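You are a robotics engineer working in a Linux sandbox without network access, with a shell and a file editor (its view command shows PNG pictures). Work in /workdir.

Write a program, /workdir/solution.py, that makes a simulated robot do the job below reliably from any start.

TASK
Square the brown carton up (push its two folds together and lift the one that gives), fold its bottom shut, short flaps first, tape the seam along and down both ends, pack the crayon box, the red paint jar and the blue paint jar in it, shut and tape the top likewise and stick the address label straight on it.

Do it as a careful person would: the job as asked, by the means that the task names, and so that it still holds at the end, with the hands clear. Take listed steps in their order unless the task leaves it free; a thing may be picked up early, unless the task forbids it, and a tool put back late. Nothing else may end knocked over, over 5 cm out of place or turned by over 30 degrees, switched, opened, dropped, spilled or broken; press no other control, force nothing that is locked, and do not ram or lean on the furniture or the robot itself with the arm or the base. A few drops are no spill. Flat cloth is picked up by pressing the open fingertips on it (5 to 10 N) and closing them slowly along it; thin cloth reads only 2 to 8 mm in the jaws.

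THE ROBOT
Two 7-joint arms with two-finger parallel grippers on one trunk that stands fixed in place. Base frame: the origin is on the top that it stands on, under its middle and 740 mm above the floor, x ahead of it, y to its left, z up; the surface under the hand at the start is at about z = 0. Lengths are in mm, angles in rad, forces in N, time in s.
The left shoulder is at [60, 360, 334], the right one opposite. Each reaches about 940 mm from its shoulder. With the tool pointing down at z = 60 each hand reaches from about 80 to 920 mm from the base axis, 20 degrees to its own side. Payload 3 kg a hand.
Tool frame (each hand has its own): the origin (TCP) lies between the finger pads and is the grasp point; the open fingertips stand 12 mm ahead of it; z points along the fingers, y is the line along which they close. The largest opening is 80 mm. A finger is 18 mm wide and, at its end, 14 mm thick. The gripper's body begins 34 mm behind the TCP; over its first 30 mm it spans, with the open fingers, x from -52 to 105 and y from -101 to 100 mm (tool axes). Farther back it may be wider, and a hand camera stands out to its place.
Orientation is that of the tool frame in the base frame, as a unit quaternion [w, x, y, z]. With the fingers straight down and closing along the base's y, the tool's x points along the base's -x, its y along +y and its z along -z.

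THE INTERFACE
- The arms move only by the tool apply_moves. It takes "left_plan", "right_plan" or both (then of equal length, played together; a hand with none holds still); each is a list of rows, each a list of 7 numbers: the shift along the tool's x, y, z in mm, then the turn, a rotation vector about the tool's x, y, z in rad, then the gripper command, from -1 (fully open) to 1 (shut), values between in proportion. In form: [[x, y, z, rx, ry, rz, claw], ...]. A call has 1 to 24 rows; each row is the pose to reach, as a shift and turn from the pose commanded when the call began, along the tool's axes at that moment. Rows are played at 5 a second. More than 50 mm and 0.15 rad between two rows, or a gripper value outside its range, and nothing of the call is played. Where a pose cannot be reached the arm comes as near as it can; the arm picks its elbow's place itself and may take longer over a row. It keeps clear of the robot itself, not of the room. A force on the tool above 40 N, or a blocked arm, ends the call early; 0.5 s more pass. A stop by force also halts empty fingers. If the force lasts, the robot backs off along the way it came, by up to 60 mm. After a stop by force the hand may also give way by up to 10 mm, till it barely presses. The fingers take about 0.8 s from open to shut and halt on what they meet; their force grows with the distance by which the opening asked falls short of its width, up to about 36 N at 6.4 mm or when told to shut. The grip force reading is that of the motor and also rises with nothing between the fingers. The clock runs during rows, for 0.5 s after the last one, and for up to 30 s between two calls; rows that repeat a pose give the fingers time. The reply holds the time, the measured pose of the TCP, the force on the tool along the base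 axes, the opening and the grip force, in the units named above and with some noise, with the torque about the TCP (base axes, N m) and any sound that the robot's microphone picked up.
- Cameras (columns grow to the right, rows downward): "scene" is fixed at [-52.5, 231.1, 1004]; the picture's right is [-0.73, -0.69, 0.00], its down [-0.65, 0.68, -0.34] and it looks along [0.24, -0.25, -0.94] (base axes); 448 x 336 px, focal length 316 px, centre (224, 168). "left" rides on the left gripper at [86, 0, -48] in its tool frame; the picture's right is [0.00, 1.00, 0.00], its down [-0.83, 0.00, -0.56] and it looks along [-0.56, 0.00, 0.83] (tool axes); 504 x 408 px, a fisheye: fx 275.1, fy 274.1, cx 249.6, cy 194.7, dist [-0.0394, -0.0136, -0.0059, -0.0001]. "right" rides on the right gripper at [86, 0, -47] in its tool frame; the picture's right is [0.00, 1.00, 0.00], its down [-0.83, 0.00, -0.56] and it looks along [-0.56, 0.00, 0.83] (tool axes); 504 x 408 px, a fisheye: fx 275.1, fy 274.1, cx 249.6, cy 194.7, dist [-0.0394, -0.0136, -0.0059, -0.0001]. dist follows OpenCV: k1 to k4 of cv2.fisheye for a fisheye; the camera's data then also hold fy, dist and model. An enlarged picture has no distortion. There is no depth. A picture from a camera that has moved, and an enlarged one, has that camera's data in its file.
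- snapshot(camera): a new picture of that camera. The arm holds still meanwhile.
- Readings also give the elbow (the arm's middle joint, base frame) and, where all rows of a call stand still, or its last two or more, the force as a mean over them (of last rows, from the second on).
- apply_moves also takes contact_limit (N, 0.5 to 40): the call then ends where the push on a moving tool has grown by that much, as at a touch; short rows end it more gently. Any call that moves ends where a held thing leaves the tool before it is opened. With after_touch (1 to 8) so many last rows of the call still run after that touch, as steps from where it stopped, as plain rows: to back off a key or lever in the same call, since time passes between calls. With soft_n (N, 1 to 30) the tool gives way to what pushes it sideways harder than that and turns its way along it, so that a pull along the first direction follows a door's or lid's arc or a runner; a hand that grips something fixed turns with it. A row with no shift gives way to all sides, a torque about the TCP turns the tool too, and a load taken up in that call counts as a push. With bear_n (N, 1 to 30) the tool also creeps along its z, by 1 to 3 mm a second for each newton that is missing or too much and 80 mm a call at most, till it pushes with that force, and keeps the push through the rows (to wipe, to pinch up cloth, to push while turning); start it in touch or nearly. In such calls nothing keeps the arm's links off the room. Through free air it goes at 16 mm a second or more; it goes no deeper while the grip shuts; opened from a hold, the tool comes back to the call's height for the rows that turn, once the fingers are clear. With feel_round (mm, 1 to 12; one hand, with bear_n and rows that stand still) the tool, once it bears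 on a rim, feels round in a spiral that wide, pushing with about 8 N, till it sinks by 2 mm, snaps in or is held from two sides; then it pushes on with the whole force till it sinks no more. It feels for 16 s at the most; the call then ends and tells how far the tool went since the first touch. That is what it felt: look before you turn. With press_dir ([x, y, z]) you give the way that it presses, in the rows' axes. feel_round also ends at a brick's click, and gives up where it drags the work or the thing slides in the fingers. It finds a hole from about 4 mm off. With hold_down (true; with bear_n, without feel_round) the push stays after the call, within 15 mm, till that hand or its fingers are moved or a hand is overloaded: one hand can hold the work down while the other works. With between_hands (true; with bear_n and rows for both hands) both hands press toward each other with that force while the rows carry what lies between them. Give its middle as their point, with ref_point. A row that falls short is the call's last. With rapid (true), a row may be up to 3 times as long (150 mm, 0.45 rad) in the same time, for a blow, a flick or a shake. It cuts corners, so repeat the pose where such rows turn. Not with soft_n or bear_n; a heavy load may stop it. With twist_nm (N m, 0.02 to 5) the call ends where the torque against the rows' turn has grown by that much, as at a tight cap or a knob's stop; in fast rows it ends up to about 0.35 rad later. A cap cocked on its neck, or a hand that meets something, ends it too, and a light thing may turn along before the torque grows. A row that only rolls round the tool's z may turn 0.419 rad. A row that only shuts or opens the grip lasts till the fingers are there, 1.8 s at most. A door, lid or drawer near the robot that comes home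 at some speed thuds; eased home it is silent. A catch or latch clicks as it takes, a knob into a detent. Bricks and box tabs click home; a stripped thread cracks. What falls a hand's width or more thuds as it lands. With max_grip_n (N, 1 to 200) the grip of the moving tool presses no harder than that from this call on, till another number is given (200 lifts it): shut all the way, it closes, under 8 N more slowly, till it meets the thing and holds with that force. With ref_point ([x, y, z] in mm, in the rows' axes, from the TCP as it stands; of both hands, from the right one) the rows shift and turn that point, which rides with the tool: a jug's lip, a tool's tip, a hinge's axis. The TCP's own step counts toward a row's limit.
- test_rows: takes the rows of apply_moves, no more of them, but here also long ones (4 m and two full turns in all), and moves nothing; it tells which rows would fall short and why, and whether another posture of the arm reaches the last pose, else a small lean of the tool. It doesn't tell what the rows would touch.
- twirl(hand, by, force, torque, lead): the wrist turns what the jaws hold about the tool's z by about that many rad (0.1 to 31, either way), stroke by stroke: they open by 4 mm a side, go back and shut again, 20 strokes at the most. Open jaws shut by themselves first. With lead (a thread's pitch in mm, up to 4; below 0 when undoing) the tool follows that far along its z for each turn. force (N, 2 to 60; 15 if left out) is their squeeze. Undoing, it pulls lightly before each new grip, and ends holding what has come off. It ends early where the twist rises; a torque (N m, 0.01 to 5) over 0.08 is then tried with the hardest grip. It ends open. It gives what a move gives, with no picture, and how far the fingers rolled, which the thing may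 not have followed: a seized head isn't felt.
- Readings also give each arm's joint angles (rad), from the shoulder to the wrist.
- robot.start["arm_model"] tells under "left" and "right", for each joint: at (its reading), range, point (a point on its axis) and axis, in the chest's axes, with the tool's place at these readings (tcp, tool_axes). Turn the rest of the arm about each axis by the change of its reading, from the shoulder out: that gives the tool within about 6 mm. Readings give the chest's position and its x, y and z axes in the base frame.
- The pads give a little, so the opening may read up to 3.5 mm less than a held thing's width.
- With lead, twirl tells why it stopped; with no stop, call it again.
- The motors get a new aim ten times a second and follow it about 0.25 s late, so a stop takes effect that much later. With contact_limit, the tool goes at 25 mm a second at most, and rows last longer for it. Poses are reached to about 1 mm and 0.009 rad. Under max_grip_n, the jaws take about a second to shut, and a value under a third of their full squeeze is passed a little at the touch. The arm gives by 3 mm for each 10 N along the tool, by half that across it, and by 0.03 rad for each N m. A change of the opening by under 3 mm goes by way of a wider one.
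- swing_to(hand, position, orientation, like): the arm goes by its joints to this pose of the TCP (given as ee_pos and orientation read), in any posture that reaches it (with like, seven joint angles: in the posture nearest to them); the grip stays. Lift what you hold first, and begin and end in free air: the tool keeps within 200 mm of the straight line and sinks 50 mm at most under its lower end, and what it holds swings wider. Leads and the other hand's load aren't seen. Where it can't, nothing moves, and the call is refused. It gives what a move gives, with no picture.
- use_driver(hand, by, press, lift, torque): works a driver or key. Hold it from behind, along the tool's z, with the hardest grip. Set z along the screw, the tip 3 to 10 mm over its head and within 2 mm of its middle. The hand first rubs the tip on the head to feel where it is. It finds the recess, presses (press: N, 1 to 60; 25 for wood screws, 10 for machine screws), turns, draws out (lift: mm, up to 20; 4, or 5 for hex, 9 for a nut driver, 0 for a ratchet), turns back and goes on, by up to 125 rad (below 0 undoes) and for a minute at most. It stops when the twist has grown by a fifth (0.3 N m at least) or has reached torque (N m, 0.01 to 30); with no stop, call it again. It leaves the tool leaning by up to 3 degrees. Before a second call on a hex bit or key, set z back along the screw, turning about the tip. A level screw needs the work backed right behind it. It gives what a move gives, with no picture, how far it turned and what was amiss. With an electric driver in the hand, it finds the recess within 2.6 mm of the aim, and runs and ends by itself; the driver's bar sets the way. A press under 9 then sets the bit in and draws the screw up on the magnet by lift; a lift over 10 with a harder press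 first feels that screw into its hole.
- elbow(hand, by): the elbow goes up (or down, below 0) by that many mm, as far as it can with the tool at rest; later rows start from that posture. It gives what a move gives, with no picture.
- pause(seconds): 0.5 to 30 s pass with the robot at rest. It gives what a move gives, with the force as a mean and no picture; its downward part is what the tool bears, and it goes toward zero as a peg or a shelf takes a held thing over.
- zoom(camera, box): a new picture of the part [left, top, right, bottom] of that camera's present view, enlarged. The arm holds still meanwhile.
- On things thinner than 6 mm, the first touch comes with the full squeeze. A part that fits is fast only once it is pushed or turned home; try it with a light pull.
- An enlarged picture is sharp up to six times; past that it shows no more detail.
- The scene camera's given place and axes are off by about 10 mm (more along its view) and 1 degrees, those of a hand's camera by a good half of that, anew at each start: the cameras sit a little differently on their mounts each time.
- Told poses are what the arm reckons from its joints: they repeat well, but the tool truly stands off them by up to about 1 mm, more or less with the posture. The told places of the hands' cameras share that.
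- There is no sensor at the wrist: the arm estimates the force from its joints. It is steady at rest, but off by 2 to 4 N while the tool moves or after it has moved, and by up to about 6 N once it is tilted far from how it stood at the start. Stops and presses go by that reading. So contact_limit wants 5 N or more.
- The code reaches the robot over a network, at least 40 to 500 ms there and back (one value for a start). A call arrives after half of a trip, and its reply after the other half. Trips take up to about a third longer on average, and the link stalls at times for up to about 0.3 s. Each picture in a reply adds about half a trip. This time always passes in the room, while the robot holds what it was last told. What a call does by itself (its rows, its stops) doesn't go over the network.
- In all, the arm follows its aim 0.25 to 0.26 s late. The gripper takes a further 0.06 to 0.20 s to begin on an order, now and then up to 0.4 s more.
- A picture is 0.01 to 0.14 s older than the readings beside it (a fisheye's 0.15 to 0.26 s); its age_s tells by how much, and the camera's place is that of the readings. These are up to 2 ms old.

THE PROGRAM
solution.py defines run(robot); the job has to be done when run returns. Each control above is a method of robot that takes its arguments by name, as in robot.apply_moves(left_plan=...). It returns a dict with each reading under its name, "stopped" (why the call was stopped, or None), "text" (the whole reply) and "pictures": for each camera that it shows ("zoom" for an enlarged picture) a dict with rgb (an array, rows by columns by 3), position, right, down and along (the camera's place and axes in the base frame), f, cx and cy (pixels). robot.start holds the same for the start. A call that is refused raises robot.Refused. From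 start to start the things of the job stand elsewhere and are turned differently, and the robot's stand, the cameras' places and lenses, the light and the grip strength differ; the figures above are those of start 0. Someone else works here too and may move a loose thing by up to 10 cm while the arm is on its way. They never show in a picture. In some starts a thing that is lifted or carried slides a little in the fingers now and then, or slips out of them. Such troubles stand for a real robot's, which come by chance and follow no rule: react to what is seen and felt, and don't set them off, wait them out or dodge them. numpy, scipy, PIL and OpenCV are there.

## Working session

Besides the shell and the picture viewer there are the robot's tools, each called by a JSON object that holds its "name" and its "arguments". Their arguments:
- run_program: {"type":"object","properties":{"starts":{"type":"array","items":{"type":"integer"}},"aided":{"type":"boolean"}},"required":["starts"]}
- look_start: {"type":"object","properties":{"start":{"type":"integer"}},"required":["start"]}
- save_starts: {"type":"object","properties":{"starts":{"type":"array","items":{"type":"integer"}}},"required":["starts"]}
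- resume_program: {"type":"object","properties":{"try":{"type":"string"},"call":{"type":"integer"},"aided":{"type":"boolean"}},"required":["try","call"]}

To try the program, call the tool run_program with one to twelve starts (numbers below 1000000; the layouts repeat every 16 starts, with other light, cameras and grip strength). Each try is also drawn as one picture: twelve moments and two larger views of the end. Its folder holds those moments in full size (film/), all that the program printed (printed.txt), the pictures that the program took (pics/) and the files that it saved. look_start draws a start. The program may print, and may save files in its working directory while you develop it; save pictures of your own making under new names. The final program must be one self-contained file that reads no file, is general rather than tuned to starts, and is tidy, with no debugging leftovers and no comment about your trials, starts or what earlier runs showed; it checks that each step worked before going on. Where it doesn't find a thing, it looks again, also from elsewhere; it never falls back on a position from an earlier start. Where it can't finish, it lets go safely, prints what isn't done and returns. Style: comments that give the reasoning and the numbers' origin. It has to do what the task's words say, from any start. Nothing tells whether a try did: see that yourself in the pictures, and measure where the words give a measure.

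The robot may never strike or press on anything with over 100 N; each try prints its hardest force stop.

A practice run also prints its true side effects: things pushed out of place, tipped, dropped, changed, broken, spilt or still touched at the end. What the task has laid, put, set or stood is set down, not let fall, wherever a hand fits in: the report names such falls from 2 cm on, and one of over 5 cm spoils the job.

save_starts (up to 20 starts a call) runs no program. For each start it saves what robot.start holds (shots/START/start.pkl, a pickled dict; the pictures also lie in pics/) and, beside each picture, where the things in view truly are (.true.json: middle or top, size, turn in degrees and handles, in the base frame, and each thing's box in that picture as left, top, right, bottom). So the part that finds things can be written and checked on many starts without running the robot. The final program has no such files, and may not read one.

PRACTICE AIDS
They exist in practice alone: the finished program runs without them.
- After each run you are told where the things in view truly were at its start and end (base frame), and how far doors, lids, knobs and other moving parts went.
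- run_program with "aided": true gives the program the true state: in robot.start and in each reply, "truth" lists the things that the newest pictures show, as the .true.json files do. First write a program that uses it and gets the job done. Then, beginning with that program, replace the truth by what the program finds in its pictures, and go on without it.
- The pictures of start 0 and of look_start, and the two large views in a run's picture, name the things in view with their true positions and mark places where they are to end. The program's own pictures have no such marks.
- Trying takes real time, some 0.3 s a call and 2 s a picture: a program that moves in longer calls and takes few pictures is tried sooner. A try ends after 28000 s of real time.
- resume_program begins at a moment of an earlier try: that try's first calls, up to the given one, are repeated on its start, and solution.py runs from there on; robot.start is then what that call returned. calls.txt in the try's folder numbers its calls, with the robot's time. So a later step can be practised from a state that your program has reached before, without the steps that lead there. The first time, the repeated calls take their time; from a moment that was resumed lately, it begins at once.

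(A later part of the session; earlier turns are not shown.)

```bash
cd /workdir && cat src/c_motion.py
```

```text
class Arm:
    """What is known of one arm: its latest readings and the pose and opening last ordered."""

    def __init__(self, name, start):
        chest = pose(start["chest position"], np.array(start["chest axes"]).T)
        self.name, self.chain = name, Chain(start["arm_model"][name], chest)
        self.read(start)
        self.aim, self.opening = self.T.copy(), min(self.width, 80.0)
        self.load = np.zeros((0, 4))    # what it holds, as spheres in the tool frame

    def read(self, reply):
        def get(key):
            return np.array(reply[f"{self.name}_{key}"], float)
        self.T = pose(get("ee_pos"), Rotation.from_quat(np.roll(get("orientation"), -1)).as_matrix())
        self.q, self.force, self.moment = get("joint angles"), get("ft_force"), get("moment")
        self.width = float(get("grip_width"))

    def on_tool(self, opening=None, fingers=True, load=None):
        """Spheres that ride on the tool. A finger is 14 mm thick at its end and 26 at its root."""
        half = (self.opening if opening is None else opening) / 2
        tips = [(0, s * (half + y), z, r) for s in (-1, 1)
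                for y, z, r in ((7, 3, 10), (10, -12, 11), (17, -27, 13))]
        return np.vstack([HAND_BALLS] + [tips] * fingers + [self.load if load is None else load])

    def as_obstacle(self, q=None):
        centres, radii = self.chain.balls(self.q if q is None else q, self.on_tool())
        return Balls(centres[0], radii)


HAND_BALLS = hand_balls()
NO_LOAD = np.zeros((0, 4))
Way = collections.namedtuple("Way", "merit margin track path")


def poses_of(path):
    return [step[0] if isinstance(step, tuple) else step for step in path]


class Motion:
    """Moves both arms among the known obstacles."""

    def __init__(self, robot):
        self.robot = robot
        self.arm = {hand: Arm(hand, robot.start) for hand in OTHER}
        self.reply = robot.start
        self.random = np.random.default_rng(0)
        self.things = {}                # name -> list of obstacles
        # The robot's own fixed parts: the camera mast (it leans back by 1 in 4), its foot and
        # bracket, and the arms' feet.
        heights = np.arange(100, 1150, 35.0)
        mast = np.column_stack([np.maximum(25 - heights / 4, -165), 0 * heights, heights])
        self.frame = [Balls(mast, np.where(heights > 850, 100.0, 24.0)), Post((0, 0), 50, 90),
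                      Block(pose(), (-150, -32, 75), (72, 32, 112))]
        for arm in self.arm.values():
            foot = arm.chain.shoulder * (1, 1, 0)
            self.frame += [Post(foot, 74, 140), Block(pose(foot), (-155, -95, 0), (-35, 95, 90))]

    # -------------------------------------------------------------- planning

    def clearance(self, hand, Q, skip=(), extra=(), other=True, **tool):
        """Least distance (mm) of each posture from the table, the robot and the things."""
        arm = self.arm[hand]
        P, r = arm.chain.balls(Q, arm.on_tool(**tool))
        near_shoulder, beyond_elbow = 8, 15     # counts of Chain's spheres, from the foot out
        own = norm(P[:, beyond_elbow:, None] - P[:, None, :near_shoulder])
        least = (own - r[beyond_elbow:, None] - r[:near_shoulder]).min((1, 2))
        P, r = P[:, near_shoulder - 2:], r[near_shoulder - 2:]
        shapes = self.frame + list(extra) + [self.arm[OTHER[hand]].as_obstacle()] * other
        shapes += [s for name, parts in self.things.items() if name not in skip for s in parts]
        free = P[..., 2]
        for shape in shapes:
            free = np.minimum(free, shape.distance(P))
        return np.minimum(least, (free - r).min(1))

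    def postures(self, hand, path, seeds=None, **how):
        """Ways for the arm to follow a path of tool poses, best first: their joint tracks
        (n, steps, 7), margins and merits. A margin is the least clearance in mm, and no more
        than 100 mm for each radian left to a joint's stop."""
        arm = self.arm[hand]
        chain = arm.chain
        if seeds is None:
            seeds = np.vstack([arm.q, chain.q0, self.random.uniform(chain.low, chain.high, (70, 7))])
        Q, error = chain.solve(seeds, path[0], 40)
        tracks = Q[error < 0.5, None]
        for T in densify(path, 30, 0.15)[1:]:
            if len(tracks):
                Q, error = chain.solve(tracks[:, -1], T, 5)
                smooth = (error < 0.5) & (np.abs(Q - tracks[:, -1]).max(1) < 0.55)
                tracks = np.concatenate([tracks, Q[:, None]], 1)[smooth]
        if not len(tracks):
            return tracks, np.zeros(0), np.zeros(0)
        free = self.clearance(hand, tracks.reshape(-1, 7), **how).reshape(tracks.shape[:2])
        play = np.minimum(tracks - chain.low, chain.high - tracks).min((1, 2))
        margin = np.minimum(free.min(1), 100 * play)
        merit = (np.minimum(margin, 25) + 15 * np.minimum(play, 0.5)
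                 - 1.5 * norm(tracks[:, 0] - arm.q) - 2 * np.abs(tracks[:, :, 2]).mean(1))
        order = np.argsort(-merit)
        return tracks[order], margin[order], merit[order]

    def margin(self, hand, path, **how):
        margins = self.postures(hand, path, **how)[1]
        return margins[0] if len(margins) else -np.inf

    def route(self, hand, goal):
        """Postures from the present one to the goal with free straight ways between them
        (two random trees grown toward each other, then shortened)."""
        arm = self.arm[hand]
        ends = np.array([arm.q, goal])
        at_ends = self.clearance(hand, ends)

        def reach(a, b):
            """How much of the way from a to b is free: by 25 mm, or less close to a tight end."""
            s = np.linspace(0, 1, 2 + int(np.abs(b - a).max() / 0.04))
            Q = a + s[:, None] * (b - a)
            needed = np.minimum(25, (at_ends - 2 + 15 * norm(Q[:, None] - ends)).min(1))
            blocked = np.flatnonzero(self.clearance(hand, Q) < needed)
            return s[max(blocked[0] - 2, 0)] if len(blocked) else 1.0

        def grow(tree, target, stride):
            branch = min(tree, key=lambda b: norm(b[-1] - target))
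            step = (target - branch[-1]) * min(1, stride / (norm(target - branch[-1]) + 1e-9))
            part = reach(branch[-1], branch[-1] + step)
            if part > 0:
                tree.append(branch + [branch[-1] + part * step])
            return part

        if reach(*ends) == 1:
            return list(ends)
        trees = [[[ends[0]]], [[ends[1]]]]
        for k in range(1500):
            mine, theirs = trees[k % 2], trees[1 - k % 2]
            middle = ends[0] + self.random.uniform() * (ends[1] - ends[0])
            sample = middle + self.random.normal(0, min(0.3 + k / 200, 1.5), 7)
            sample = np.clip(sample, arm.chain.low + 0.1, arm.chain.high - 0.1)
            if grow(mine, sample, 0.9) > 0 and grow(theirs, mine[-1][-1], np.inf) == 1:
                break
        else:
            return None
        way = trees[0][-1] + trees[1][-1][-2::-1]
        for _ in range(3):
            way = [a + s * (b - a) for a, b in zip(way, way[1:]) for s in (0, 0.5)] + way[-1:]
            short, i = [way[0]], 0
            while i < len(way) - 1:
                i = next(j for j in range(len(way) - 1, i, -1) if j == i + 1 or reach(way[i], way[j]) == 1)
                short.append(way[i])
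            way = short[::-1]
        return way[::-1]

    # -------------------------------------------------------------- moving

    def note(self, reply):
        self.reply = reply
        for arm in self.arm.values():
            arm.read(reply)
        return reply["stopped"]

    def swing(self, hand, q, T=None):
        """Go to a posture by the joints, in pieces short enough that swing_to takes them straight."""
        arm = self.arm[hand]
        first = arm.q
        n = max(1, int(np.ceil(np.abs((q - first) * (1, 1, 1, 1, 0.7, 0.7, 0.3)).max() / 0.7)))
        for k in range(1, n + 1):
            like = first + (q - first) * k / n
            goal = T if k == n and T is not None else arm.chain.tool_pose(like)
            turned = np.roll(Rotation.from_matrix(goal[:3, :3]).as_quat(), 1)
            try:
                stopped = self.note(self.robot.swing_to(hand=hand, position=goal[:3, 3].tolist(),
                                                        orientation=turned.tolist(), like=like.tolist()))
            except self.robot.Refused as why:
                log("refused", hand, like, why)  #DEV
                return False
            arm.aim = arm.T.copy() if stopped else goal
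            log("swing", hand, arm.T[:3, 3], "q", arm.q, "off", np.abs(arm.q - like).max(), stopped, level=1 if stopped or np.abs(arm.q - like).max() > 0.15 else 2)  #DEV
            if stopped or np.abs(arm.q - like).max() > 0.35:
                return False
        return True

    def go_to(self, hand, q, T=None):
        """Go to a posture round the obstacles; tells whether the arm got there."""
        way = self.route(hand, q)
        return bool(way) and all(self.swing(hand, p) for p in way[1:-1]) and self.swing(hand, q, T)

    def choices(self, hand, paths, least=0.0, **how):
        """All ways to follow one of several paths that do the same work, best first."""
        ways = [Way(merit, margin, track, path) for path in paths
                for track, margin, merit in zip(*self.postures(hand, poses_of(path), **how))]
        log("choices", hand, len(ways), [round(w.margin) for w in sorted(ways, key=lambda w: -w.merit)[:4]], level=2 if any(w.margin > least + 5 for w in ways) else 1)  #DEV
        return sorted((w for w in ways if w.margin > least), key=lambda w: -w.merit)

    def travel(self, hand, *paths, **how):
        """Bring the hand through free air to the first pose of one of the paths, in a posture
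        from which the rest of it can be followed, and give that path."""
        for attempt in range(6):
            ways = self.choices(hand, paths, **how)
            if ways:
                way = ways[attempt // 2 * 3 % len(ways)]
                if self.go_to(hand, way.track[0], poses_of(way.path)[0]):
                    return way.path
        raise Failed(f"the {hand} hand found no way to {np.round(poses_of(paths[0])[0][:3, 3])}")

    def apart(self, left, right):
        """Least distance between the arms while they run along two tracks in step."""
        balls = []
        for arm, track in zip(self.arm.values(), (left, right)):
            steps = np.linspace(0, len(track) - 1, 9).round().astype(int)
            balls.append(arm.chain.balls(track[steps], arm.on_tool()))
        (A, a), (B, b) = balls
        return (norm(A[:, :, None] - B[:, None]) - a[:, None] - b).min()

    def travel_both(self, paths, **how):
        """Like travel, for work that the hands do together; `paths` holds each hand's choices."""
        for attempt in range(6):
            ways = [self.choices(hand, paths[hand], other=False, **how)[attempt // 3 * 2:][:10] for hand in OTHER]
            pairs = [(self.apart(a.track, b.track), a, b) for a, b in itertools.product(*ways)]
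            pairs = [p for p in pairs if p[0] > 0]
            if not pairs:
                continue
            chosen = dict(zip(OTHER, max(pairs, key=lambda p: min(p[0], 30) + p[1].merit + p[2].merit)[1:]))
            # The hand whose place is the freer of the other arm goes first.
            room = {"left": self.apart(chosen["left"].track[:1], self.arm["right"].q[None]),
                    "right": self.apart(self.arm["left"].q[None], chosen["right"].track[:1])}
            order = sorted(OTHER, key=room.get, reverse=True)
            if room[order[0]] < 25:
                self.park(order[1])
            if all(self.go_to(h, chosen[h].track[0], poses_of(chosen[h].path)[0]) for h in order):
                return {hand: way.path for hand, way in chosen.items()}
        raise Failed("the hands found no way to their work")

    def park(self, hand):
        """Hold the hand high in front of its own shoulder, out of the other's way."""
        side = 1 if hand == "left" else -1
        self.travel(hand, [pose((400, 480 * side, 400), axes(-Z, x=-X))])

    def follow(self, speed=150.0, spin=0.7, dwell=0, left=None, right=None, **options):
        """Lead the tools along their paths, in step with each other, at `speed` mm/s and `spin`
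        rad/s at most. A path holds poses, or pairs of a pose and the jaws' opening. Gives why
        the robot stopped, or None."""
        paths = {}
        for h, path in (("left", left), ("right", right)):
            if path is not None:
                paths[h] = [(self.arm[h].aim, self.arm[h].opening)]
                for step in path:
                    paths[h].append(step if isinstance(step, tuple) else (step, paths[h][-1][1]))
        rows = {h: [] for h in paths}
        for i in range(1, min(map(len, paths.values()))):
            n = max(steps_between(p[i - 1][0], p[i][0], speed / 5, spin / 5) for p in paths.values())
            for h, p in paths.items():
                (A, a), (B, b) = p[i - 1], p[i]
                rows[h] += [(between(A, B, k / n), a + (b - a) * k / n) for k in range(1, n + 1)]
        rows = {h: r + r[-1:] * dwell for h, r in rows.items()}
        for first in range(0, min(map(len, rows.values())), 24):
            plans = {}
            for h in rows:
                arm = self.arm[h]
                steps = [(inv(arm.aim) @ T, opening) for T, opening in rows[h][first:first + 24]]
                plans[h + "_plan"] = [[*S[:3, 3].tolist(), *rotvec(S[:3, :3]).tolist(),
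                                       float(np.clip(1 - opening / 40, -1, 1))] for S, opening in steps]
                arm.aim, arm.opening = rows[h][first + len(steps) - 1]
            stopped = self.note(self.robot.apply_moves(**plans, **options))
            for h in rows:
                arm = self.arm[h]
                log("rows", h, "t", self.reply["t"], arm.T[:3, 3], "err", arm.T[:3, 3] - arm.aim[:3, 3], gap(arm.T, arm.aim)[1], "F", arm.force, "w", arm.width, "q", arm.q, stopped, level=1 if stopped else 2)  #DEV
                off, askew = gap(arm.T, arm.aim)
                if not stopped and "bear_n" not in options and (off > 14 or askew > 0.12):
                    stopped = "the arm fell short"
                if stopped or "bear_n" in options:
                    arm.aim = arm.T.copy()
            if stopped:
                return stopped
        return None

    def move(self, hand, *path, **options):
        """Follow a path with one hand; a stop is a failure."""
        self.move_both(**{hand: path}, **options)

    def move_both(self, **options):
        stopped = self.follow(**options)
        if stopped:
            raise Failed(f"a move was stopped ({stopped})")

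    def shift(self, hand, d, **options):
        self.move(hand, moved(self.arm[hand].aim, d), **options)

    def grip(self, hand, opening, **options):
        """Set the jaws' opening in mm; gives the opening that they came to."""
        arm = self.arm[hand]
        if opening != arm.opening or options:
            arm.opening = float(opening)
            self.follow(**{hand: [arm.aim]}, **options)
        return arm.width

    def rest(self, seconds=0.5):
        self.note(self.robot.pause(seconds=seconds))
```

```bash
cd /workdir && cat src/d_view.py src/dev.py build.py mock.py
```

```text
# ------------------------------------------------------------------ pictures

class View:
    """A picture with its camera. `fix` is the camera's true pose in its told frame."""

    def __init__(self, picture, fix=np.eye(4)):
        self.rgb = np.asarray(picture["rgb"], np.uint8)
        told_axes = np.array([picture["right"], picture["down"], picture["along"]], float).T
        self.told = pose(picture["position"], Rotation.from_matrix(told_axes).as_matrix())
        self.T = self.told @ fix
        self.f = vec(picture["f"], picture.get("fy", picture["f"]))
        self.centre = vec(picture["cx"], picture["cy"]) - 0.5     # pixel n spans n to n + 1
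        self.dist = picture["dist"] if picture.get("model") == "fisheye" else None

    def bend(self, angle):
        return angle * np.polyval([*self.dist[::-1], 1], angle ** 2)

    def pixel(self, p):
        """Where points show; those behind the camera or outside the lens come out far off."""
        c = (np.asarray(p, float) - self.T[:3, 3]) @ self.T[:3, :3]
        out = norm(c[..., :2]) + 1e-9
        angle = np.arctan2(out, c[..., 2])
        radius = np.tan(angle) if self.dist is None else self.bend(angle)
        return c[..., :2] * (np.where(angle < 1.05, radius, 99) / out)[..., None] * self.f + self.centre

    def own_ray(self, uv):
        n = (np.asarray(uv, float) - self.centre) / self.f
        if self.dist is not None:
            angles = np.linspace(0, 1.3, 400)
            radius = norm(n)[..., None] + 1e-9
            n = n * np.tan(np.interp(radius, self.bend(angles), angles)) / radius
        return unit(np.concatenate([n, np.ones_like(n[..., :1])], -1))

    def ray(self, uv):
        return self.own_ray(uv) @ self.T[:3, :3].T

    def on_level(self, uv, z):
        rays = self.ray(uv)
        return self.T[:3, 3] + rays * (z - self.T[2, 3]) / rays[..., 2:]

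    def sees(self, p):
        uv = self.pixel(p)
        return ((uv > 2) & (uv < vec(*self.rgb.shape[1::-1]) - 3)).all(-1)

    def colour(self, p, image=None):
        """The picture's values at a grid (rows, columns, 3) of points."""
        image = self.rgb if image is None else image
        return cv2.remap(image.astype(np.float32), self.pixel(p).astype(np.float32), None, cv2.INTER_LINEAR)


def grid(T, xs, ys):
    """Points of frame T's x-y plane, as (len(ys), len(xs), 3)."""
    x, y = np.meshgrid(xs, ys)
    return at(T, np.stack([x, y, 0 * x], -1))


def table_matches(a, b, points, shown_a, shown_b):
    """Marks on the table that two views share, as rays in each camera's own frame. Both views
    are redrawn as seen from above, where they differ by a small shift only."""
    def detail(view):
        grey = np.log(view.colour(points).mean(-1) + 10)
        return cv2.GaussianBlur(grey, (0, 0), 1.0) - cv2.GaussianBlur(grey, (0, 0), 6)

    half, reach = 11, 24        # a patch's half width, and the largest shift looked for, in cells
    one, two = detail(a), detail(b)
    both = cv2.erode((shown_a & shown_b).astype(np.uint8), np.ones((35, 35)))
    inner = np.zeros_like(both)
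    inner[half + reach:-half - reach, half + reach:-half - reach] = 1
    corners = cv2.goodFeaturesToTrack(one, 400, 1e-4, 10, mask=both * inner, blockSize=9)
    along, across = points[0, 1] - points[0, 0], points[1, 0] - points[0, 0]
    pairs = []
    for u, v in [] if corners is None else corners.reshape(-1, 2).astype(int):
        def around(image, r):
            return image[v - r:v + r + 1, u - r:u + r + 1]
        score = cv2.matchTemplate(around(two, half + reach), around(one, half), cv2.TM_CCOEFF_NORMED)
        j, i = np.unravel_index(score.argmax(), score.shape)
        if not (3 <= min(i, j) and max(i, j) <= 2 * reach - 3):
            continue
        rival = score.copy()
        rival[j - 3:j + 4, i - 3:i + 4] = 0
        if score[j, i] > max(0.75, rival.max() + 0.06):
            s = score[j - 1:j + 2, i - 1:i + 2]
            slope = vec(s[1, 2] - s[1, 0], s[2, 1] - s[0, 1]) / 2
            mixed = (s[2, 2] + s[0, 0] - s[0, 2] - s[2, 0]) / 4
            curve = [[s[1, 2] + s[1, 0] - 2 * s[1, 1], mixed], [mixed, s[2, 1] + s[0, 1] - 2 * s[1, 1]]]
            du, dv = vec(i, j) - reach - np.clip(np.linalg.pinv(curve) @ slope, -1, 1)
            pairs.append((points[v, u], points[v, u] + du * along + dv * across))
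    pairs = np.reshape(pairs, (-1, 2, 3))
    return a.own_ray(a.pixel(pairs[:, 0])), b.own_ray(b.pixel(pairs[:, 1]))


def mount_error(matches):
    """How a hand camera truly sits, from marks that must lie at one place in all its views.
    A mark's height only shifts it along the line between the two cameras, so that part of the
    mismatch is weighed apart: marks on the table give both parts, others just one."""
    def mismatch(x):
        fix, parts = pose(x[:3], turn(x[3:], DEG)), []
        for a, b, *rays in matches:
            places, slopes = [], []
            for view, own in zip((a, b), rays):
                T = view.told @ fix
                ray = own @ T[:3, :3].T
                slopes.append(ray[:, :2] / ray[:, 2:])
                places.append(T[:2, 3] - T[2, 3] * slopes[-1])
            d, way = places[0] - places[1], unit(slopes[0] - slopes[1])
            parts += [d[:, 0] * way[:, 1] - d[:, 1] * way[:, 0], (d * way).sum(1)]
        return np.concatenate(parts)

    x = np.zeros(6)
    spread = vec(5, 5, 5, 0.6, 0.6, 0.6)        # the stated size of the error, mm and degrees
    for scale in (6, 3, 1.5, 0.8, 0.5, 0.5, 0.5):
        weight = 1 / scale / (1 + (mismatch(x) / scale) ** 2)
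        x = least_squares(lambda y: np.r_[weight * mismatch(y), y / spread], x).x
    return pose(x[:3], turn(x[3:], DEG)), int((np.abs(mismatch(x)) < 0.7).sum())


import pickle, json, os, time, traceback
np.set_printoptions(precision=2, suppress=True, linewidth=200)
_LOG = open('log.txt', 'a') if '/runs/' in os.getcwd() else None
_CALLS = [0]
def _fmt(x):
    if isinstance(x, np.ndarray):
        return '[' + ' '.join(_fmt(v) for v in x) + ']'
    if isinstance(x, (float, np.floating)):
        return f'{x:.1f}' if abs(x) >= 10 else f'{x:.2f}'
    if isinstance(x, (list, tuple)): return '(' + ' '.join(_fmt(v) for v in x) + ')'
    return str(x).split('; the commanded')[0].replace('the force on the tool changed by as much as was asked','touch')
def log(*a, level=1):
    s = f'#{_CALLS[0]} ' + ' '.join(_fmt(x) for x in a)
    if _LOG: _LOG.write(('  ' if level > 1 else '') + s + '\n'); _LOG.flush()
    elif level < 2: print(s)
class Spy:
    """dev wrapper: counts calls, keeps truth, logs sounds"""
    def __init__(s, robot):
        s._r = robot; s.start = robot.start; s.Refused = robot.Refused; s.truth = {}
        s._take(robot.start)
    def _take(s, r):
        jars = []
        for t in r.get('truth') or []:
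            t = dict(t); t.pop('box', None); t['call'] = _CALLS[0]
            if t['name'] == 'paint jar': jars.append(t)
            s.truth[t['name']] = t
        if jars: s.truth['jars'] = jars
    def __getattr__(s, n):
        f = getattr(s._r, n)
        def g(**k):
            r = f(**k)
            if n != 'test_rows': _CALLS[0] += 1
            s._take(r)
            for line in r.get('text', '').split('\n'):
                if line and n != 'test_rows' and not line.startswith(('t:', 'stopped', 'stops so far', 'left_', 'right_', 'chest', 'left joints', 'right joints', 'pictures')): log('TEXT', line[:300], level=2 if n in ('zoom', 'snapshot') else 1)
            return r
        return g
MOCK = False
import sys,glob,re
# build.py test.py  -> dev solution ; build.py final -> tidy solution
parts=[open(f).read() for f in sorted(glob.glob('/workdir/src/[a-z]_*.py'))]
body=''.join(parts)
if sys.argv[1]=='final':
    body=''.join(l for l in body.splitlines(True) if '#DEV' not in l).rstrip()+'\n'
    open('/workdir/solution.py','w').write(body)
else:
    dev=open('/workdir/src/dev.py').read()
    open('/workdir/lib.py','w').write(body+dev)
    open('/workdir/solution.py','w').write(body+dev+''.join(open(f).read() for f in sys.argv[1:]))
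compile(open('/workdir/solution.py').read(),'solution.py','exec')
import sys,pickle,runpy,numpy as np
from scipy.spatial.transform import Rotation
import lib
from lib import *
from tr import truth
class Mock:
    class Refused(Exception): pass
    def __init__(s,start):
        s.start=pickle.load(open(f'/workdir/shots/{start}/start.pkl','rb')); s.tr=truth(start); s.start['truth']=s.tr
        s.a={h:Arm(h,s.start) for h in OTHER}; s.t=0; s.n=0; s.trace=[]
    def rep(s,stopped=None):
        r={'stopped':stopped,'t':round(s.t,1),'text':'','pictures':{}}; s.n+=1
        for h,a in s.a.items():
            T=a.chain.tool_pose(a.q)
            r.update({h+'_ee_pos':T[:3,3],h+'_orientation':np.roll(Rotation.from_matrix(T[:3,:3]).as_quat(),1),h+'_joint angles':a.q,h+'_ft_force':[0,0,0],h+'_moment':[0,0,0],h+'_grip_width':a.opening})
        return r
    def swing_to(s,hand,position,orientation,like=None):
        a=s.a[hand]; a.aim=pose(position,Rotation.from_quat(np.roll(orientation,-1)).as_matrix())
        a.q=a.chain.solve(np.array(like),a.aim,20)[0][0]; s.t+=1.5; return s.rep()
    def apply_moves(s,left_plan=None,right_plan=None,**k):
        for h,p in (('left',left_plan),('right',right_plan)):
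            if p is None: continue
            a=s.a[h]; A=a.aim; assert 1<=len(p)<=24
            for row in p:
                T=A@pose(row[:3],turn(row[3:6],1)); d=gap(T,a.aim); assert d[0]<=50.01 and d[1]<=0.1501,d
                a.aim=T; a.q=a.chain.solve(a.q,T,8)[0][0]; a.opening=(1-row[6])*40
            n=len(p)
        s.t+=n/5+.5
        return s.rep('the force on the tool changed by as much as was asked' if 'contact_limit' in k else None)
    def pause(s,seconds): s.t+=seconds; return s.rep()
    def snapshot(s,camera): r=s.rep(); r['pictures']={camera:s.start['pictures'][camera]}; return r
    def zoom(s,camera,box): r=s.rep(); r['pictures']={'zoom':s.start['pictures']['scene']}; return r
if __name__=='__main__':
    m=Mock(int(sys.argv[1]))
    if len(sys.argv)>2:
        import re
        for line in ''.join(open(f'runs/{r}_start{sys.argv[1]}/log.txt').read() for r in sys.argv[2:]).splitlines():
            k=re.search(r'(?:rows|swing) (left|right).* q \[(.*?)\]',line)
            if k: a=m.a[k[1]]; a.q=np.array(k[2].split(),float); a.aim=a.chain.tool_pose(a.q)
        m.start.update({k:v for k,v in m.rep().items() if k!='pictures'})
    g=runpy.run_path('/workdir/solution.py'); g['run'].__globals__['MOCK']=True
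    g['run'](m); print('mock ok',m.t,'s',m.n,'calls')
```

```bash
cd /workdir && cat t/common.py t/steps.py t/e19.py
```

```text
def leaflet_shapes(T):
    lean = T @ pose((0, -96, 0), turn(X, -28 * DEG))
    return [Block(lean, (-212, 0, 0), (212, 20, 302)), Block(T, (-212, 10, 0), (212, 98, 195))]
def world_from_truth(m, spy):
    t = spy.truth
    fp = lambda n: flat_pose(*t[n]['centre'][:2], t[n]['yaw'] * DEG)
    if 'carton leaflet' in t: m.things['leaflet'] = leaflet_shapes(fp('carton leaflet'))
    else: m.things['leaflet'] = leaflet_shapes(flat_pose(510, -165, -90 * DEG))
    if 'goods board' in t: m.things['goods'] = [Block(fp('goods board'), (-85, -80, 0), (85, 80, 46))]
    m.things['feeder'] = [Block(flat_pose(60, 165, 0), (-85, -60, 0), (60, 60, 76))]
    m.things['gun'] = [Post((188, -480), 56, 58), Block(flat_pose(170, -515, 10 * DEG), (-155, -35, 0), (153, 0, 56))]
    m.things["wall"] = [Block(pose(), (722, -2000, 0), (900, 2000, 2000)), Block(pose(), (-900, -1300, 0), (900, -1070, 2000)), Block(pose(), (450,-2000,712),(900,2000,1100))]
def state(spy, tag='', cam='scene', box=None):
    r = spy.zoom(camera=cam, box=box) if box else spy.snapshot(camera=cam)
    s = []
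    for t in r.get('truth') or []:
        n = t['name']
        if n.startswith('brown carton') and 'now' in t: s.append(n[13:].replace(' flap', '').replace('bottom', 'B').replace('top', 'T') + f"={t['now']:.0f}")
        elif n in ('brown carton',) or ('tape' in n and ('gun' not in n or t['centre'][2]>32)): s.append(f"{n} {t.get('centre')} yaw {t.get('yaw')} tilt {t.get('tilt')};")
    log('STATE', tag, ' '.join(sorted(s)))
    return r
def down(heading, tilt=0.0):
    """tool down, camera (tool x) toward heading; tilt>0 leans the hand's back toward the camera side"""
    h = vec(np.cos(heading), np.sin(heading), 0)
    return axes(-Z * np.cos(tilt) - h * np.sin(tilt), x=h + Z * -np.sin(tilt) * 1e-3)
def drag(m, hand, F, G, press, z, skip=()):
    a = m.arm[hand]
    m.travel(hand, [moved(F @ press, Z*(z+60)), moved(F@press, Z*(z+14)), moved(G@press,Z*(z+14))], fingers=False, skip=skip)
    m.shift(hand, -Z*38)
    m.follow(**{hand:[moved(a.aim, -Z*20)]}, contact_limit=6, speed=15)
    m.follow(**{hand:[a.aim]}, dwell=4, bear_n=10)
    log(m.follow(**{hand:[G @ inv(F) @ a.aim]}, bear_n=10, speed=90), a.T[:3,3], a.force)
    m.shift(hand, Z*70)
def move_leaflet(m, A, B):
    R = m.arm['right']
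    g = pose((0, -94, 0), turn(X, -27.5 * DEG)) @ pose((0, 0, 287), turn(Y,-35*DEG)@axes(-Z, x=X))
    up = pose((0, 0, -45))
    m.grip('right', 50)
    m.travel('right', [A@g@up, A@g, B@g, B@g@up], skip=('leaflet',))
    m.move('right', A@g, speed=60); m.robot.snapshot(camera='right'); f0=R.force
    log('leaflet width', m.grip('right', 0), R.force-f0)
    m.move('right', moved(A@g,Z*4)); m.rest(); log(R.force-f0, R.moment)
    m.move('right', moved(B@g,Z*4), B@g)
    m.grip('right', 50); m.move('right', B@g@up)
    m.things['leaflet'] = leaflet_shapes(B)
CAMT = pose((86,0,-48), Rotation.from_matrix(np.array([[0,1,0],[-0.827,0,-0.562],[-0.562,0,0.827]]).T).as_matrix())
def campose(pos, target, right):
    return pose(pos, axes(vec(*target)-vec(*pos), x=right)) @ inv(CAMT)

def begin(robot):
    spy = Spy(robot); m = Motion(spy); world_from_truth(m, spy)
    m.things['leaflet'] = leaflet_shapes(flat_pose(510,-820,-90*DEG))
    m.things['goods'] = [Block(flat_pose(338,205,0), (-85, -80, 0), (85, 80, 46))]
    return spy, m, m.arm['left'], m.arm['right']
box=[205,0,345,105]
def roll_paths(c, a, n, dest, yaw, sign, z0=0, lean=45*DEG):
    """c contact middle, a long axis (to left), n left end wall normal; turn sign*90deg about a"""
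    u0 = turn(a, -sign*45*DEG) @ Z
    out = {}
    for hand, s in (('left', 1), ('right', -1)):
        u = unit(u0 - n*(n@u0)); nn = s*n
        R = axes(-nn*np.cos(lean) - u*np.sin(lean), x=nn)
        out[hand] = lambda g, R=R, s=s: placed(R, (-9,0,12.4), c + s*a*(104+g))
    moves = []
    for f in np.linspace(0,1,7):
        p = c + f*(dest-c); p[2] = 152
        moves.append(pose(p, turn(Z, yaw*f) @ turn(a, sign*f*90*DEG)) @ pose(-c))
    moves.append(moved(moves[-1], Z*(dest[2]-152)))
    return out, moves
def roll(m, spy, c, a, n, dest, yaw, sign):
    H, moves = roll_paths(c, a, n, dest, yaw, sign)
    L, R = m.arm['left'], m.arm['right']
    for h in H:
        m.grip(h, 60)
        m.travel(h, [H[h](40), H[h](0)] + [M@H[h](0) for M in moves] + [moves[-1]@H[h](30)], skip=('carton',))
    m.move_both(**{h: [H[h](8)] for h in H}); f0 = (L.force-R.force)@a
    m.move_both(**{h: [H[h](-4)] for h in H}, speed=25); log('squeeze', ((L.force-R.force)@a-f0)/2)
    m.move_both(**{h: [M@H[h](-4) for M in moves] for h in H}, speed=90, spin=0.5); log('squeeze', L.force-R.force)
    state(spy, 'rolled', box=box)
    m.move_both(**{h: [moves[-1]@H[h](g) for g in (4,40)] for h in H}, speed=50)
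    state(spy, 'let go', box=box)
def gun_shapes(G):
    return [Post(at(G,(37,8,0)),54,55), Block(G,(-154,-28,14),(-25,-10,44)), Block(G,(60,-63,0),(154,0,52))]
def grasp(side,tilt,x=-42,z=31): return pose((x,-19,z), turn(Y,-tilt*DEG)@axes(-Z,x=X*side))
def gunpose(C,s,z,gamma):
    return C@placed(axes(Y,x=vec(np.cos(gamma*DEG),0,-np.sin(gamma*DEG))),(141.5,-50.5,28),(s,0,z))
def carry(m,A,B,z):
    def P(C,h,g,up=0): return C@pose(R=turn(Z,0 if h=='left' else np.pi))@placed(down(0,35*DEG),(-9,0,12.4),(104+g,0,z+up))
    way=densify([A,B],50,.1)
    for h in OTHER:
        m.grip(h,60); m.travel(h,[P(A,h,40),P(A,h,0)]+[P(C,h,0,6) for C in way]+[P(B,h,40)],skip=('carton',))
    m.move_both(**{h:[P(A,h,10)] for h in OTHER}); m.move_both(**{h:[P(A,h,-4)] for h in OTHER},speed=25)
    m.move_both(**{h:[P(C,h,-4,6) for C in way]+[P(B,h,-4)] for h in OTHER},speed=80,spin=.4)
    m.move_both(**{h:[P(B,h,4),P(B,h,40)] for h in OTHER},speed=60)
def hold_path(C,s,tilt,side=1,r=60):
    out=[]
    for f in (30,45,55,65,75,85,90):
        d=r*np.sin(f*DEG)-4*np.cos(f*DEG); z=r*np.cos(f*DEG)+4*np.sin(f*DEG)-4
        out.append((C@placed(turn(Y,tilt*DEG)@axes(-Z,x=X*side),(9*side*np.sign(tilt),0,12.4),(s,0,z)),min(80,2*(70-d))))
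    out[0]=(out[1][0],80)
    return [(moved(out[0][0],Z*45),80)]+out
def gun_load(g):
    b=[(x,-19,29,18) for x in (-140,-110,-80)]+[(37+30*np.cos(a),8+30*np.sin(a),28,34) for a in np.arange(6)*np.pi/3]+[(105,-30,28,28),(137,-45,15,19),(137,-45,40,19)]
    b=np.array(b,float); b[:,:3]=at(inv(g),b[:,:3]); return b
def zoom_at(spy,p,half,cam='scene',tag=''):
    v=View(spy.start['pictures'][cam] if MOCK else spy.snapshot(camera=cam)['pictures'][cam]) if cam!='scene' or 'V' not in spy.__dict__ else spy.V
    if cam=='scene': spy.V=v
    u=v.pixel(vec(*p)); r=half/norm(vec(*p)-v.T[:3,3])*v.f[0]; h,w=v.rgb.shape[:2]
    u=np.clip(u,r,(w-r,h-r))
    return state(spy,tag,cam,box=[int(u[0]-r),int(u[1]-r),int(u[0]+r),int(u[1]+r)])
def tape_rig(robot):
    spy,m,L,R=begin(robot); del m.things['gun']
    C=flat_pose(463,-100,116*DEG,171); g=grasp(1,22); R.load=gun_load(g); R.opening=0
    m.things['carton']=[Block(C,(-104,-76,-171),(104,76,0))]
    def go(*ps,speed=30,look=True):
        st=m.follow(right=[gunpose(C,*a)@g for a in ps],speed=speed)
        G=inv(C)@R.T@inv(g)
        log(ps[-1],st,'roller',at(G,(141.5,-50.5,28)),'gam',np.arctan2(-G[2,0],G[0,0])/DEG,'F',R.force@C[:3,:3],'M',R.moment@C[:3,:3],'w',R.width,'LF',L.force@C[:3,:3])
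        if look:
            zoom_at(spy,at(C,(ps[-1][0],0,ps[-1][1])),100)
            if not MOCK: log('   gun off',(vec(*spy.truth['red tape gun']['centre'])-at(R.T@inv(g),(0,0,29)))@C[:3,:3])
        if st: raise Failed(st)
    return spy,m,L,R,C,g,go
def look_from(m,hand,target,pos,n=8):
    Ts=[campose(pos,target,vec(np.cos(a),np.sin(a),0.01)) for a in np.arange(n)*2*np.pi/n]
    Ts.sort(key=lambda T:gap(T,m.arm[hand].T)[1]+3*T[2,2])
    for T in Ts:
        if m.margin(hand,[T])>25: return m.travel(hand,[T])
    raise Failed('no look')
def swept(m,hand,path):
    a=m.arm[hand]; tr=m.postures(hand,[a.aim]+path,seeds=[a.q],other=False)[0][0]
    P,r=a.chain.balls(tr,a.on_tool()); return Balls(P.reshape(-1,3),np.tile(r,len(P)))
TIP=12.4; FLAP=71.0
def side_frame(C, heading, long):
    """at a flap's hinge: x outward, z up"""
    return C @ pose(R=turn(Z, heading)) @ pose((72, 0, 48) if long else (102, 0, 44))
def flap_path(S, R, corners, angles, r, inward=True):
    """Tool poses that roll a fingertip on a flap without sliding"""
    sign = 1 if inward else -1
    path, last = [], None
    for f in angles:
        u, n = vec(-np.sin(f), 0, np.cos(f)), sign * vec(np.cos(f), 0, np.sin(f))
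        k = np.argmin(corners @ R.T @ n)
        if last is not None and k != last and n @ R[:, 2] < 0:
            r += u @ R @ (corners[k] - corners[last])
        last = k
        if n @ R[:, 2] > 0:     # the flap's edge lies on the finger's side
            T = placed(R, corners[k] - (FLAP - r) * Z, FLAP * u + 2 * n)
        else:
            T = placed(R, corners[k], r * u + 2 * n)
        T[1, 3] = -(R @ corners.mean(0))[1]
        path.append(S @ T)
    return path
def short_paths(C, hand, a0, a1, r, tilt=20):
    S = side_frame(C, 0 if hand == 'left' else np.pi, False); out = []
    for side in (1, -1):
        R = turn(Z, -side*15*DEG) @ turn(Y, tilt*DEG) @ axes(-Z, x=side*Y)
        k = -np.sign(R[0, 1])
        corners = np.array([(x, k*y, TIP) for x in (-9, 9) for y in (40, 54)])
        out.append(flap_path(S, R, corners, np.linspace(a0, a1, 1+int(abs(a1-a0)/8))*DEG, r, a1 > a0))
    return S, out
def long_paths(C, hand, a0, a1, r, tilt):
    S = side_frame(C, -np.pi/2 if hand == 'left' else np.pi/2, True)
    return S, [flap_path(S, down(0, tilt*DEG), np.array([(-9, 0, TIP), (9, 0, TIP)]), np.linspace(a0, a1, 1+int(abs(a1-a0)/8))*DEG, r, a1 > a0)]
def roll2(m, spy, K, K2, sign, first, offset):
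    """K, K2: carton frames (x long axis) before and after; offset: grip place in K"""
    moves = [moved(between(K, K2, f), Z*(152-between(K, K2, f)[2, 3])) for f in np.linspace(0, 1, 7)] + [K2]
    def H(h, g):
        e = 1 if h == 'left' else -1
        up = K[:3, :3].T @ turn(K[:3, 0], -sign*first*DEG) @ Z
        return placed(axes(-e*X - up, x=e*X), (-9, 0, TIP), offset + e*(104+g)*X)
    for h in OTHER: m.grip(h, 60)
    m.travel_both({h: [[K@H(h, 40), K@H(h, 0)] + [M@H(h, 0) for M in moves] + [K2@H(h, 40)]] for h in OTHER}, skip=('carton',))
    m.move_both(**{h: [K@H(h, 8)] for h in OTHER}); m.move_both(**{h: [K@H(h, -4)] for h in OTHER}, speed=25)
    m.move_both(**{h: [M@H(h, -4) for M in moves] for h in OTHER}, speed=90, spin=0.5); log('squeeze', m.arm['left'].force-m.arm['right'].force)
    m.move_both(**{h: [K2@H(h, g) for g in (4, 40)] for h in OTHER}, speed=50)
    m.things['carton'] = [Block(K2, (-104, -74, -50), (104, 74, 119))]
    zoom_at(spy, K2[:3, 3], 200)
def run(robot):
    spy,m,L,R,C,g,go=tape_rig(robot)
    m.shift('left',Z*60)
    G=flat_pose(260,-560,10*DEG)
    m.travel('right',[moved(G@g,Z*60),moved(G@g,Z*25)]); m.move('right',moved(G@g,Z*1.5),speed=50); m.grip('right',50); R.load=NO_LOAD
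    m.shift('right',Z*60); m.things['gun']=gun_shapes(G)
    K0=flat_pose(465,-100,117*DEG,119)@pose(R=turn(X,np.pi)); K1=flat_pose(480,-130,115*DEG,74)@pose(R=turn(X,np.pi/2)); K2=flat_pose(490,-150,115*DEG,50)
    roll2(m,spy,K0,K1,-1,55,vec(0,0,0)); roll2(m,spy,K1,K2,-1,50,vec(0,15,25))
    C=K2
    for h in OTHER: m.grip(h,80)
    ps={}
    for h in OTHER:
        S,p=short_paths(C,h,8,-150,52); ps[h]=[[moved(q[0],Z*70)]+q for q in p]
    ps=m.travel_both(ps,skip=('carton',)); f0=L.force,R.force
    for a,b in ((1,2),(2,8),(8,14),(14,17),(17,18),(18,19),(19,20),(20,21)):
        st=m.follow(**{h:ps[h][a:b] for h in OTHER},speed=40); log(b,st,(L.force-f0[0])@C[:3,:3],(R.force-f0[1])@C[:3,:3]); state(spy,cam='left')
        if st or norm(L.force-f0[0])>14: break
    m.follow(**{h:ps[h][b-1:8:-1]+[moved(ps[h][9],Z*100)] for h in OTHER},speed=80); zoom_at(spy,C[:3,3],200)
```

```bash
cd /workdir && cat t/e4.py t/e5.py t/e7.py t/e9.py t/e13.py t/e11.py; cat ws.py; cat last.sh; cat vw.py; cat tr.py
```

```text
box=[215,5,375,125]
def run(robot):
    spy = Spy(robot); m = Motion(spy); world_from_truth(m, spy)
    L, R = m.arm['left'], m.arm['right']
    m.move_both(left=[moved(L.aim, Z*80)], right=[moved(R.aim, Z*80)])
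    move_leaflet(m, flat_pose(510,-165,-90*DEG), flat_pose(510,-820,-90*DEG))
    F = flat_pose(111, -165, -90*DEG); G = flat_pose(480, -135, -90*DEG)
    drag(m,'left',F,G,pose((-40,45,0),down(90*DEG)),10)
    m.shift('left', Y*130)
    state(spy, 'dragged', box=box)
    if not MOCK: t = spy.truth["brown carton"]; G = flat_pose(*t['centre'][:2], t['yaw']*DEG)
    m.grip('left', 50); m.grip('right', 50)
    def lp(x, h, tilt): return G @ placed(down(np.pi, tilt*DEG), (-9,0,12.4), (x,0,h+18*np.sin(tilt*DEG)))
    def rp(x, h, tilt): return G @ placed(down(np.pi, -tilt*DEG), (9,0,12.4), (x,0,h))
    m.travel('left', [lp(-110,40,7), lp(-110,2,7), lp(-100,6,30)], fingers=False, least=-5)
    m.travel('right', [rp(250,60,10), rp(250,9,10), rp(220,60,0), rp(110,140,0)], fingers=False)
    m.move_both(left=[lp(-108,8,7)], right=[rp(248,10,10)], speed=80)
    m.move_both(left=[lp(-108,0.8,7),lp(-100,0.8,7)], right=[rp(248,6,10),rp(240,6,10)], speed=30)
    f0=L.force[1]-R.force[1]
    def rep(tag): log(tag,'F',(L.force[1]-R.force[1]-f0)/2, L.force,R.force, at(inv(G)@L.T,(-9,0,12.4)), at(inv(G)@R.T,(9,0,12.4)))
    rep('touch')
    def at_angle(a,c):
        r=a*DEG; s=np.clip((a-45)/35,0,1)
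        return lp(-100-4*np.sin(r)+c, 0.8+6*s, 7+23*s), rp(100+140*np.cos(r)+3*np.sin(r)-c, 4+140*np.sin(r)-3*np.cos(r), 10-10*min(a/40,1))
    a0,c0=2,0
    for a1,c1 in ((2,2),(7,2),(7,8),(12,8),(20,7),(40,5),(60,4),(80,4)):
        ps=[at_angle(a,c) for a,c in zip(np.linspace(a0,a1,4)[1:],np.linspace(c0,c1,4)[1:])]; a0,c0=a1,c1
        st=m.follow(left=[p[0] for p in ps], right=[p[1] for p in ps], speed=50); rep((a1,c1,st))
        if c1>2: state(spy, a1, box=box)
    for a1 in (72,64,56,45):
        st=m.follow(right=[at_angle(a1,0)[1]], speed=50); rep((a1,st))
        state(spy, a1, box=box)
    m.rest(10); state(spy,'later',box=box)
def run(robot):
    spy,m,L,R=begin(robot)
    G = flat_pose(478, -135, -91*DEG)
    def lp(x, h, tilt): return G @ placed(down(np.pi, tilt*DEG), (-9,0,12.4), (x,0,h+18*np.sin(tilt*DEG)))
    def rp(x, h, tilt): return G @ placed(down(np.pi, -tilt*DEG), (9,0,12.4), (x,0,h))
    L.aim=lp(-100,.8,7)
    f0=L.force[1]-R.force[1]
    def rep(tag): log(tag,'F',(L.force[1]-R.force[1]-f0)/2, L.force[2],R.force[2], at(inv(G)@L.T,(-9,0,12.4))[::2], at(inv(G)@R.T,(9,0,12.4))[::2])
    def at_angle(a,c):
        r=a*DEG; s=np.clip((a-45)/35,0,1); u=np.clip((a-8)/20,0,1)
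        return lp(-100-4*np.sin(r)+c, 0.6+6*s, 10+20*s), rp(100+140*np.cos(r)+3*np.sin(r)-c, 4+140*np.sin(r)-4*u, 18-23*np.clip((a-8)/40,0,1))
    a0,c0=2,0
    for a1,c1 in ((2,0),(2,12),(8,12),(14,10),(20,8),(40,6),(60,5),(80,5)):
        ps=[at_angle(a,c) for a,c in zip(np.linspace(a0,a1,4)[1:],np.linspace(c0,c1,4)[1:])]; a0,c0=a1,c1
        st=m.follow(left=[p[0] for p in ps], right=[p[1] for p in ps], speed=50); rep((a1,c1,st))
        if a1>2: state(spy, a1, box=box)
        if st: return
    for a1 in (72,64,56,45):
        st=m.follow(right=[at_angle(a1,0)[1]], speed=50); rep((a1,st))
        state(spy, a1, box=box)
    m.rest(10); state(spy,'later',box=box)
def run(robot):
    spy,m,L,R=begin(robot)
    G = flat_pose(478, -135, -91*DEG)
    def lp(x, h, tilt): return G @ placed(down(np.pi, tilt*DEG), (-9,0,12.4), (x,0,h))
    def rp(x, h, tilt): return G @ placed(down(np.pi, -tilt*DEG), (9,0,12.4), (x,0,h))
    def rep(tag): log(tag,'F',(L.force-R.force)[1:]/2, at(inv(G)@L.T,(-9,0,12.4))[::2], at(inv(G)@R.T,(9,0,12.4))[::2])
    def at_angle(a,c):
        psi=np.interp(a,[0,40,80,150],[0,40,72,72]); phi=a-psi
        A=vec(100,4)+200*vec(-np.cos(phi*DEG),np.sin(phi*DEG)); B=vec(100,4)+140*vec(np.cos(psi*DEG),np.sin(psi*DEG))
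        d=unit(B-A)*c
        return lp(*(A+d+(-3,-1)), np.interp(a,[40,80],[10,24])), rp(*(B-d+(3,-4)), np.interp(a,[40,80,140],[0,0,48]))
    a0,c0=40,6
    for a1,c1 in ((60,3),(80,2),(110,2),(120,2),(130,2),(140,2),(120,0),(100,-1),(90,-2),(80,-2)):
        ps=[at_angle(a,c) for a,c in zip(np.linspace(a0,a1,6)[1:],np.linspace(c0,c1,6)[1:])]; a0,c0=a1,c1
        st=m.follow(left=[p[0] for p in ps], right=[p[1] for p in ps], speed=50); rep((a1,c1,st))
        state(spy, a1, box=box)
        if st: return
    m.move_both(right=[moved(R.aim,vec(0,-80,0))], left=[moved(L.aim,vec(0,5,-15))], speed=40)
    state(spy,'released',box=box)
def run(robot):
    spy,m,L,R=begin(robot)
    m.move_both(left=[moved(L.aim,vec(0,40,20))],right=[moved(R.aim,vec(0,-20,20))])
    G = flat_pose(477,-138,-91*DEG); th=76*DEG
    m.things['carton']=[Block(G,(-104,-119,0),(138,119,146))]
    c=at(G,(70*np.cos(th),0,4+70*np.sin(th))); a=-G[:3,0]; n=G[:3,:3]@vec(-np.sin(th),0,np.cos(th))
    roll(m,spy,c,a,n,vec(460,-100,120),1*DEG,1)
def run(robot):
    spy,m,L,R=begin(robot)
    C=flat_pose(455,-97,92*DEG,163)
    m.things['carton']=[Block(C,(-104,-76,-163),(104,76,75))]
    def P(h,d,z,side,tilt=20,yaw=15,op=80):
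        S=C@pose(R=turn(Z,0 if h=='left' else np.pi))
        R0=turn(Z,-side*yaw*DEG)@turn(Y,tilt*DEG)@axes(-Z,x=side*Y)
        k=-np.sign(R0[0,1])
        return S@placed(R0,(0,k*op/2,12.4),(100-d,0,z))
    def arc(h,f,side):
        r=np.interp(f,[0,20,40,90,150],[45,42,36,30,28])
        return P(h,r*np.sin(f*DEG)-4*np.cos(f*DEG),r*np.cos(f*DEG)+4*np.sin(f*DEG),side)
    sides={}
    for h in OTHER:
        m.grip(h,80)
        path=lambda s:[P(h,0,90,s)]+[arc(h,f,s) for f in (40,90,150)]
        mg={s:m.margin(h,path(s),skip=('carton',),other=False) for s in (1,-1)}; log(h,mg)
        sides[h]=max(mg,key=mg.get)
        m.travel(h,path(sides[h]),skip=('carton',))
    m.move_both(**{h:[arc(h,40,sides[h])] for h in OTHER},speed=60); f0=L.force,R.force; a0=40
    state(spy,box=box)
    for a1 in (90,115,125,135,145,155,162):
        st=m.follow(**{h:[arc(h,f,sides[h]) for f in np.linspace(a0,a1,4)[1:]] for h in OTHER},speed=30); a0=a1
        log(a1,st,L.force-f0[0],R.force-f0[1]); state(spy,cam='left');state(spy,cam='right')
        if st or norm(L.force-f0[0])>22: break
    m.follow(**{h:[arc(h,f,sides[h]) for f in (120,90,60)]+[P(h,0,90,sides[h])] for h in OTHER},speed=50)
    state(spy,box=box); state(spy,cam='left'); state(spy,cam='right')
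def run(robot):
    spy,m,L,R=begin(robot)
    C=flat_pose(454,-97.5,91*DEG)
    m.things['carton']=[Block(C,(-104,-76,0),(104,76,238))]
    def P(h,d,z,t,off=0):
        S=C@pose(R=turn(Z,-np.pi/2 if h=='left' else np.pi/2))
        return S@placed(down(0,t*DEG),(-9,0,12.4),(70-d,off,167+z))
    def arc(h,f):
        r=np.interp(f,[0,50,90],[56,52,36]); t=np.interp(f,[0,60],[15,25])
        return P(h,r*np.sin(f*DEG)-4*np.cos(f*DEG),r*np.cos(f*DEG)+4*np.sin(f*DEG)+np.interp(f,[65,90],[0,7.5]),t)
    for h in OTHER:
        m.grip(h,80)
        m.travel(h,[P(h,-35,70,15)]+[arc(h,f) for f in (0,40,90)],skip=('carton',))
    m.move_both(**{h:[P(h,-20,56,15)] for h in OTHER}); f0=L.force,R.force; a0=-10
    for a1 in (8,16,25,35,50,70,88,94,100):
        st=m.follow(**{h:[arc(h,f) for f in np.linspace(a0,a1,4)[1:]] for h in OTHER},speed=30); a0=a1
        log(a1,st,L.force-f0[0],R.force-f0[1]); state(spy,cam='left')
        if st or norm(L.force-f0[0])>20: break
    state(spy,box=box); state(spy,cam='right')
    m.follow(**{h:[arc(h,f) for f in np.linspace(a0,10,6)[1:]]+[P(h,-35,80,15)] for h in OTHER},speed=50)
    state(spy,box=box)
from mock import *
import lib; lib.log=lambda *a,**k:None
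exec(open('t/common.py').read())
mk=Mock(14); spy=Spy(mk); m=Motion(spy); world_from_truth(m,spy); del m.things['goods']
def best(hand,path,**k):
    c=m.arm[hand].chain
    tr,mg=m.postures(hand,path,seeds=m.random.uniform(c.low,c.high,(200,7)),other=False,**k)
    if not len(tr): return '   --   '
    return f'{mg[0]:3.0f}/{np.minimum(tr[0]-c.low,c.high-tr[0]).min():.2f}'
#!/bin/bash
# last.sh [cols scale] : log of the last run + montage of its zoom pictures
d=$(ls -d /workdir/runs/* | tail -1); echo $d
grep -v '^  ' $d/log.txt | sed "s/ [a-z]* [BT]=-\?0//g" | cut -c1-${W:-260} | tail -${N:-60}
rm -f /workdir/v/m.png; f=$(ls $d/pics/*.png | grep -v '/000_' | tail -${P:-12})
[ -n "$f" ] && python3 /workdir/mont.py /workdir/v/m.png ${1:-4} ${2:-0.8} $f
from lib import *
import json,glob,time
def load(f,fix=np.eye(4)):
    d=json.load(open(f[:-4]+'.json')); d['rgb']=cv2.imread(f)[:,:,::-1]; return View(d,fix)
def ortho(v,T,x0,x1,y0,y1,s,step=10):
    xs=np.arange(x0,x1,1/s); ys=np.arange(y1,y0,-1/s)
    im=v.colour(grid(T,xs,ys)).clip(0,255).astype(np.uint8)[:,:,::-1].copy(); o=im.copy()
    if step:
        for x in range(int(np.ceil(x0/step))*step,int(x1),step):
            u=int(round((x-x0)*s)); cv2.line(o,(u,0),(u,9999),(0,255,0),1)
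        for y in range(int(np.ceil(y0/step))*step,int(y1),step):
            u=int(round((y1-y)*s)); cv2.line(o,(0,u),(9999,u),(0,255,0),1)
        im=cv2.addWeighted(im,.75,o,.25,0)
        for x in range(int(np.ceil(x0/step))*step,int(x1),step): cv2.putText(im,str(x),(int((x-x0)*s)+1,10),0,.35,(255,255,255))
        for y in range(int(np.ceil(y0/step))*step,int(y1),step): cv2.putText(im,str(y),(0,int((y1-y)*s)-1),0,.35,(255,255,255))
    return im
def sheet(ims,cols,f='v/m.png'):
    h=max(i.shape[0] for i in ims); w=max(i.shape[1] for i in ims); rows=-(-len(ims)//cols)
    o=np.zeros((rows*h,cols*w,3),np.uint8)
    for k,i in enumerate(ims): o[k//cols*h:k//cols*h+i.shape[0],k%cols*w:k%cols*w+i.shape[1]]=i if i.ndim==3 else i[...,None]
    cv2.imwrite(f,o)
import json,glob,sys
def truth(s):
    out=[]
    for f in sorted(glob.glob(f'shots/{s}/pics/*.true.json')):
        for t in json.load(open(f))['things']:
            t=dict(t); t.pop('box',None)
            if t not in out: out.append(t)
    return out
if __name__=='__main__':
    names=set()
    for s in range(16): names|={t['name'] for t in truth(s)}
    for n in sorted(names):
        if 'shirt' in n or 'rag' in n or 'cloth' in n or 'flap' in n: print(n); continue
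        print(n)
        for s in range(16):
            for t in truth(s):
                if t['name']==n: print('  ',s,' '.join(f'{k}={v}' for k,v in t.items() if k not in('name','tilt','foot_top_z')).replace('.0',''))
```

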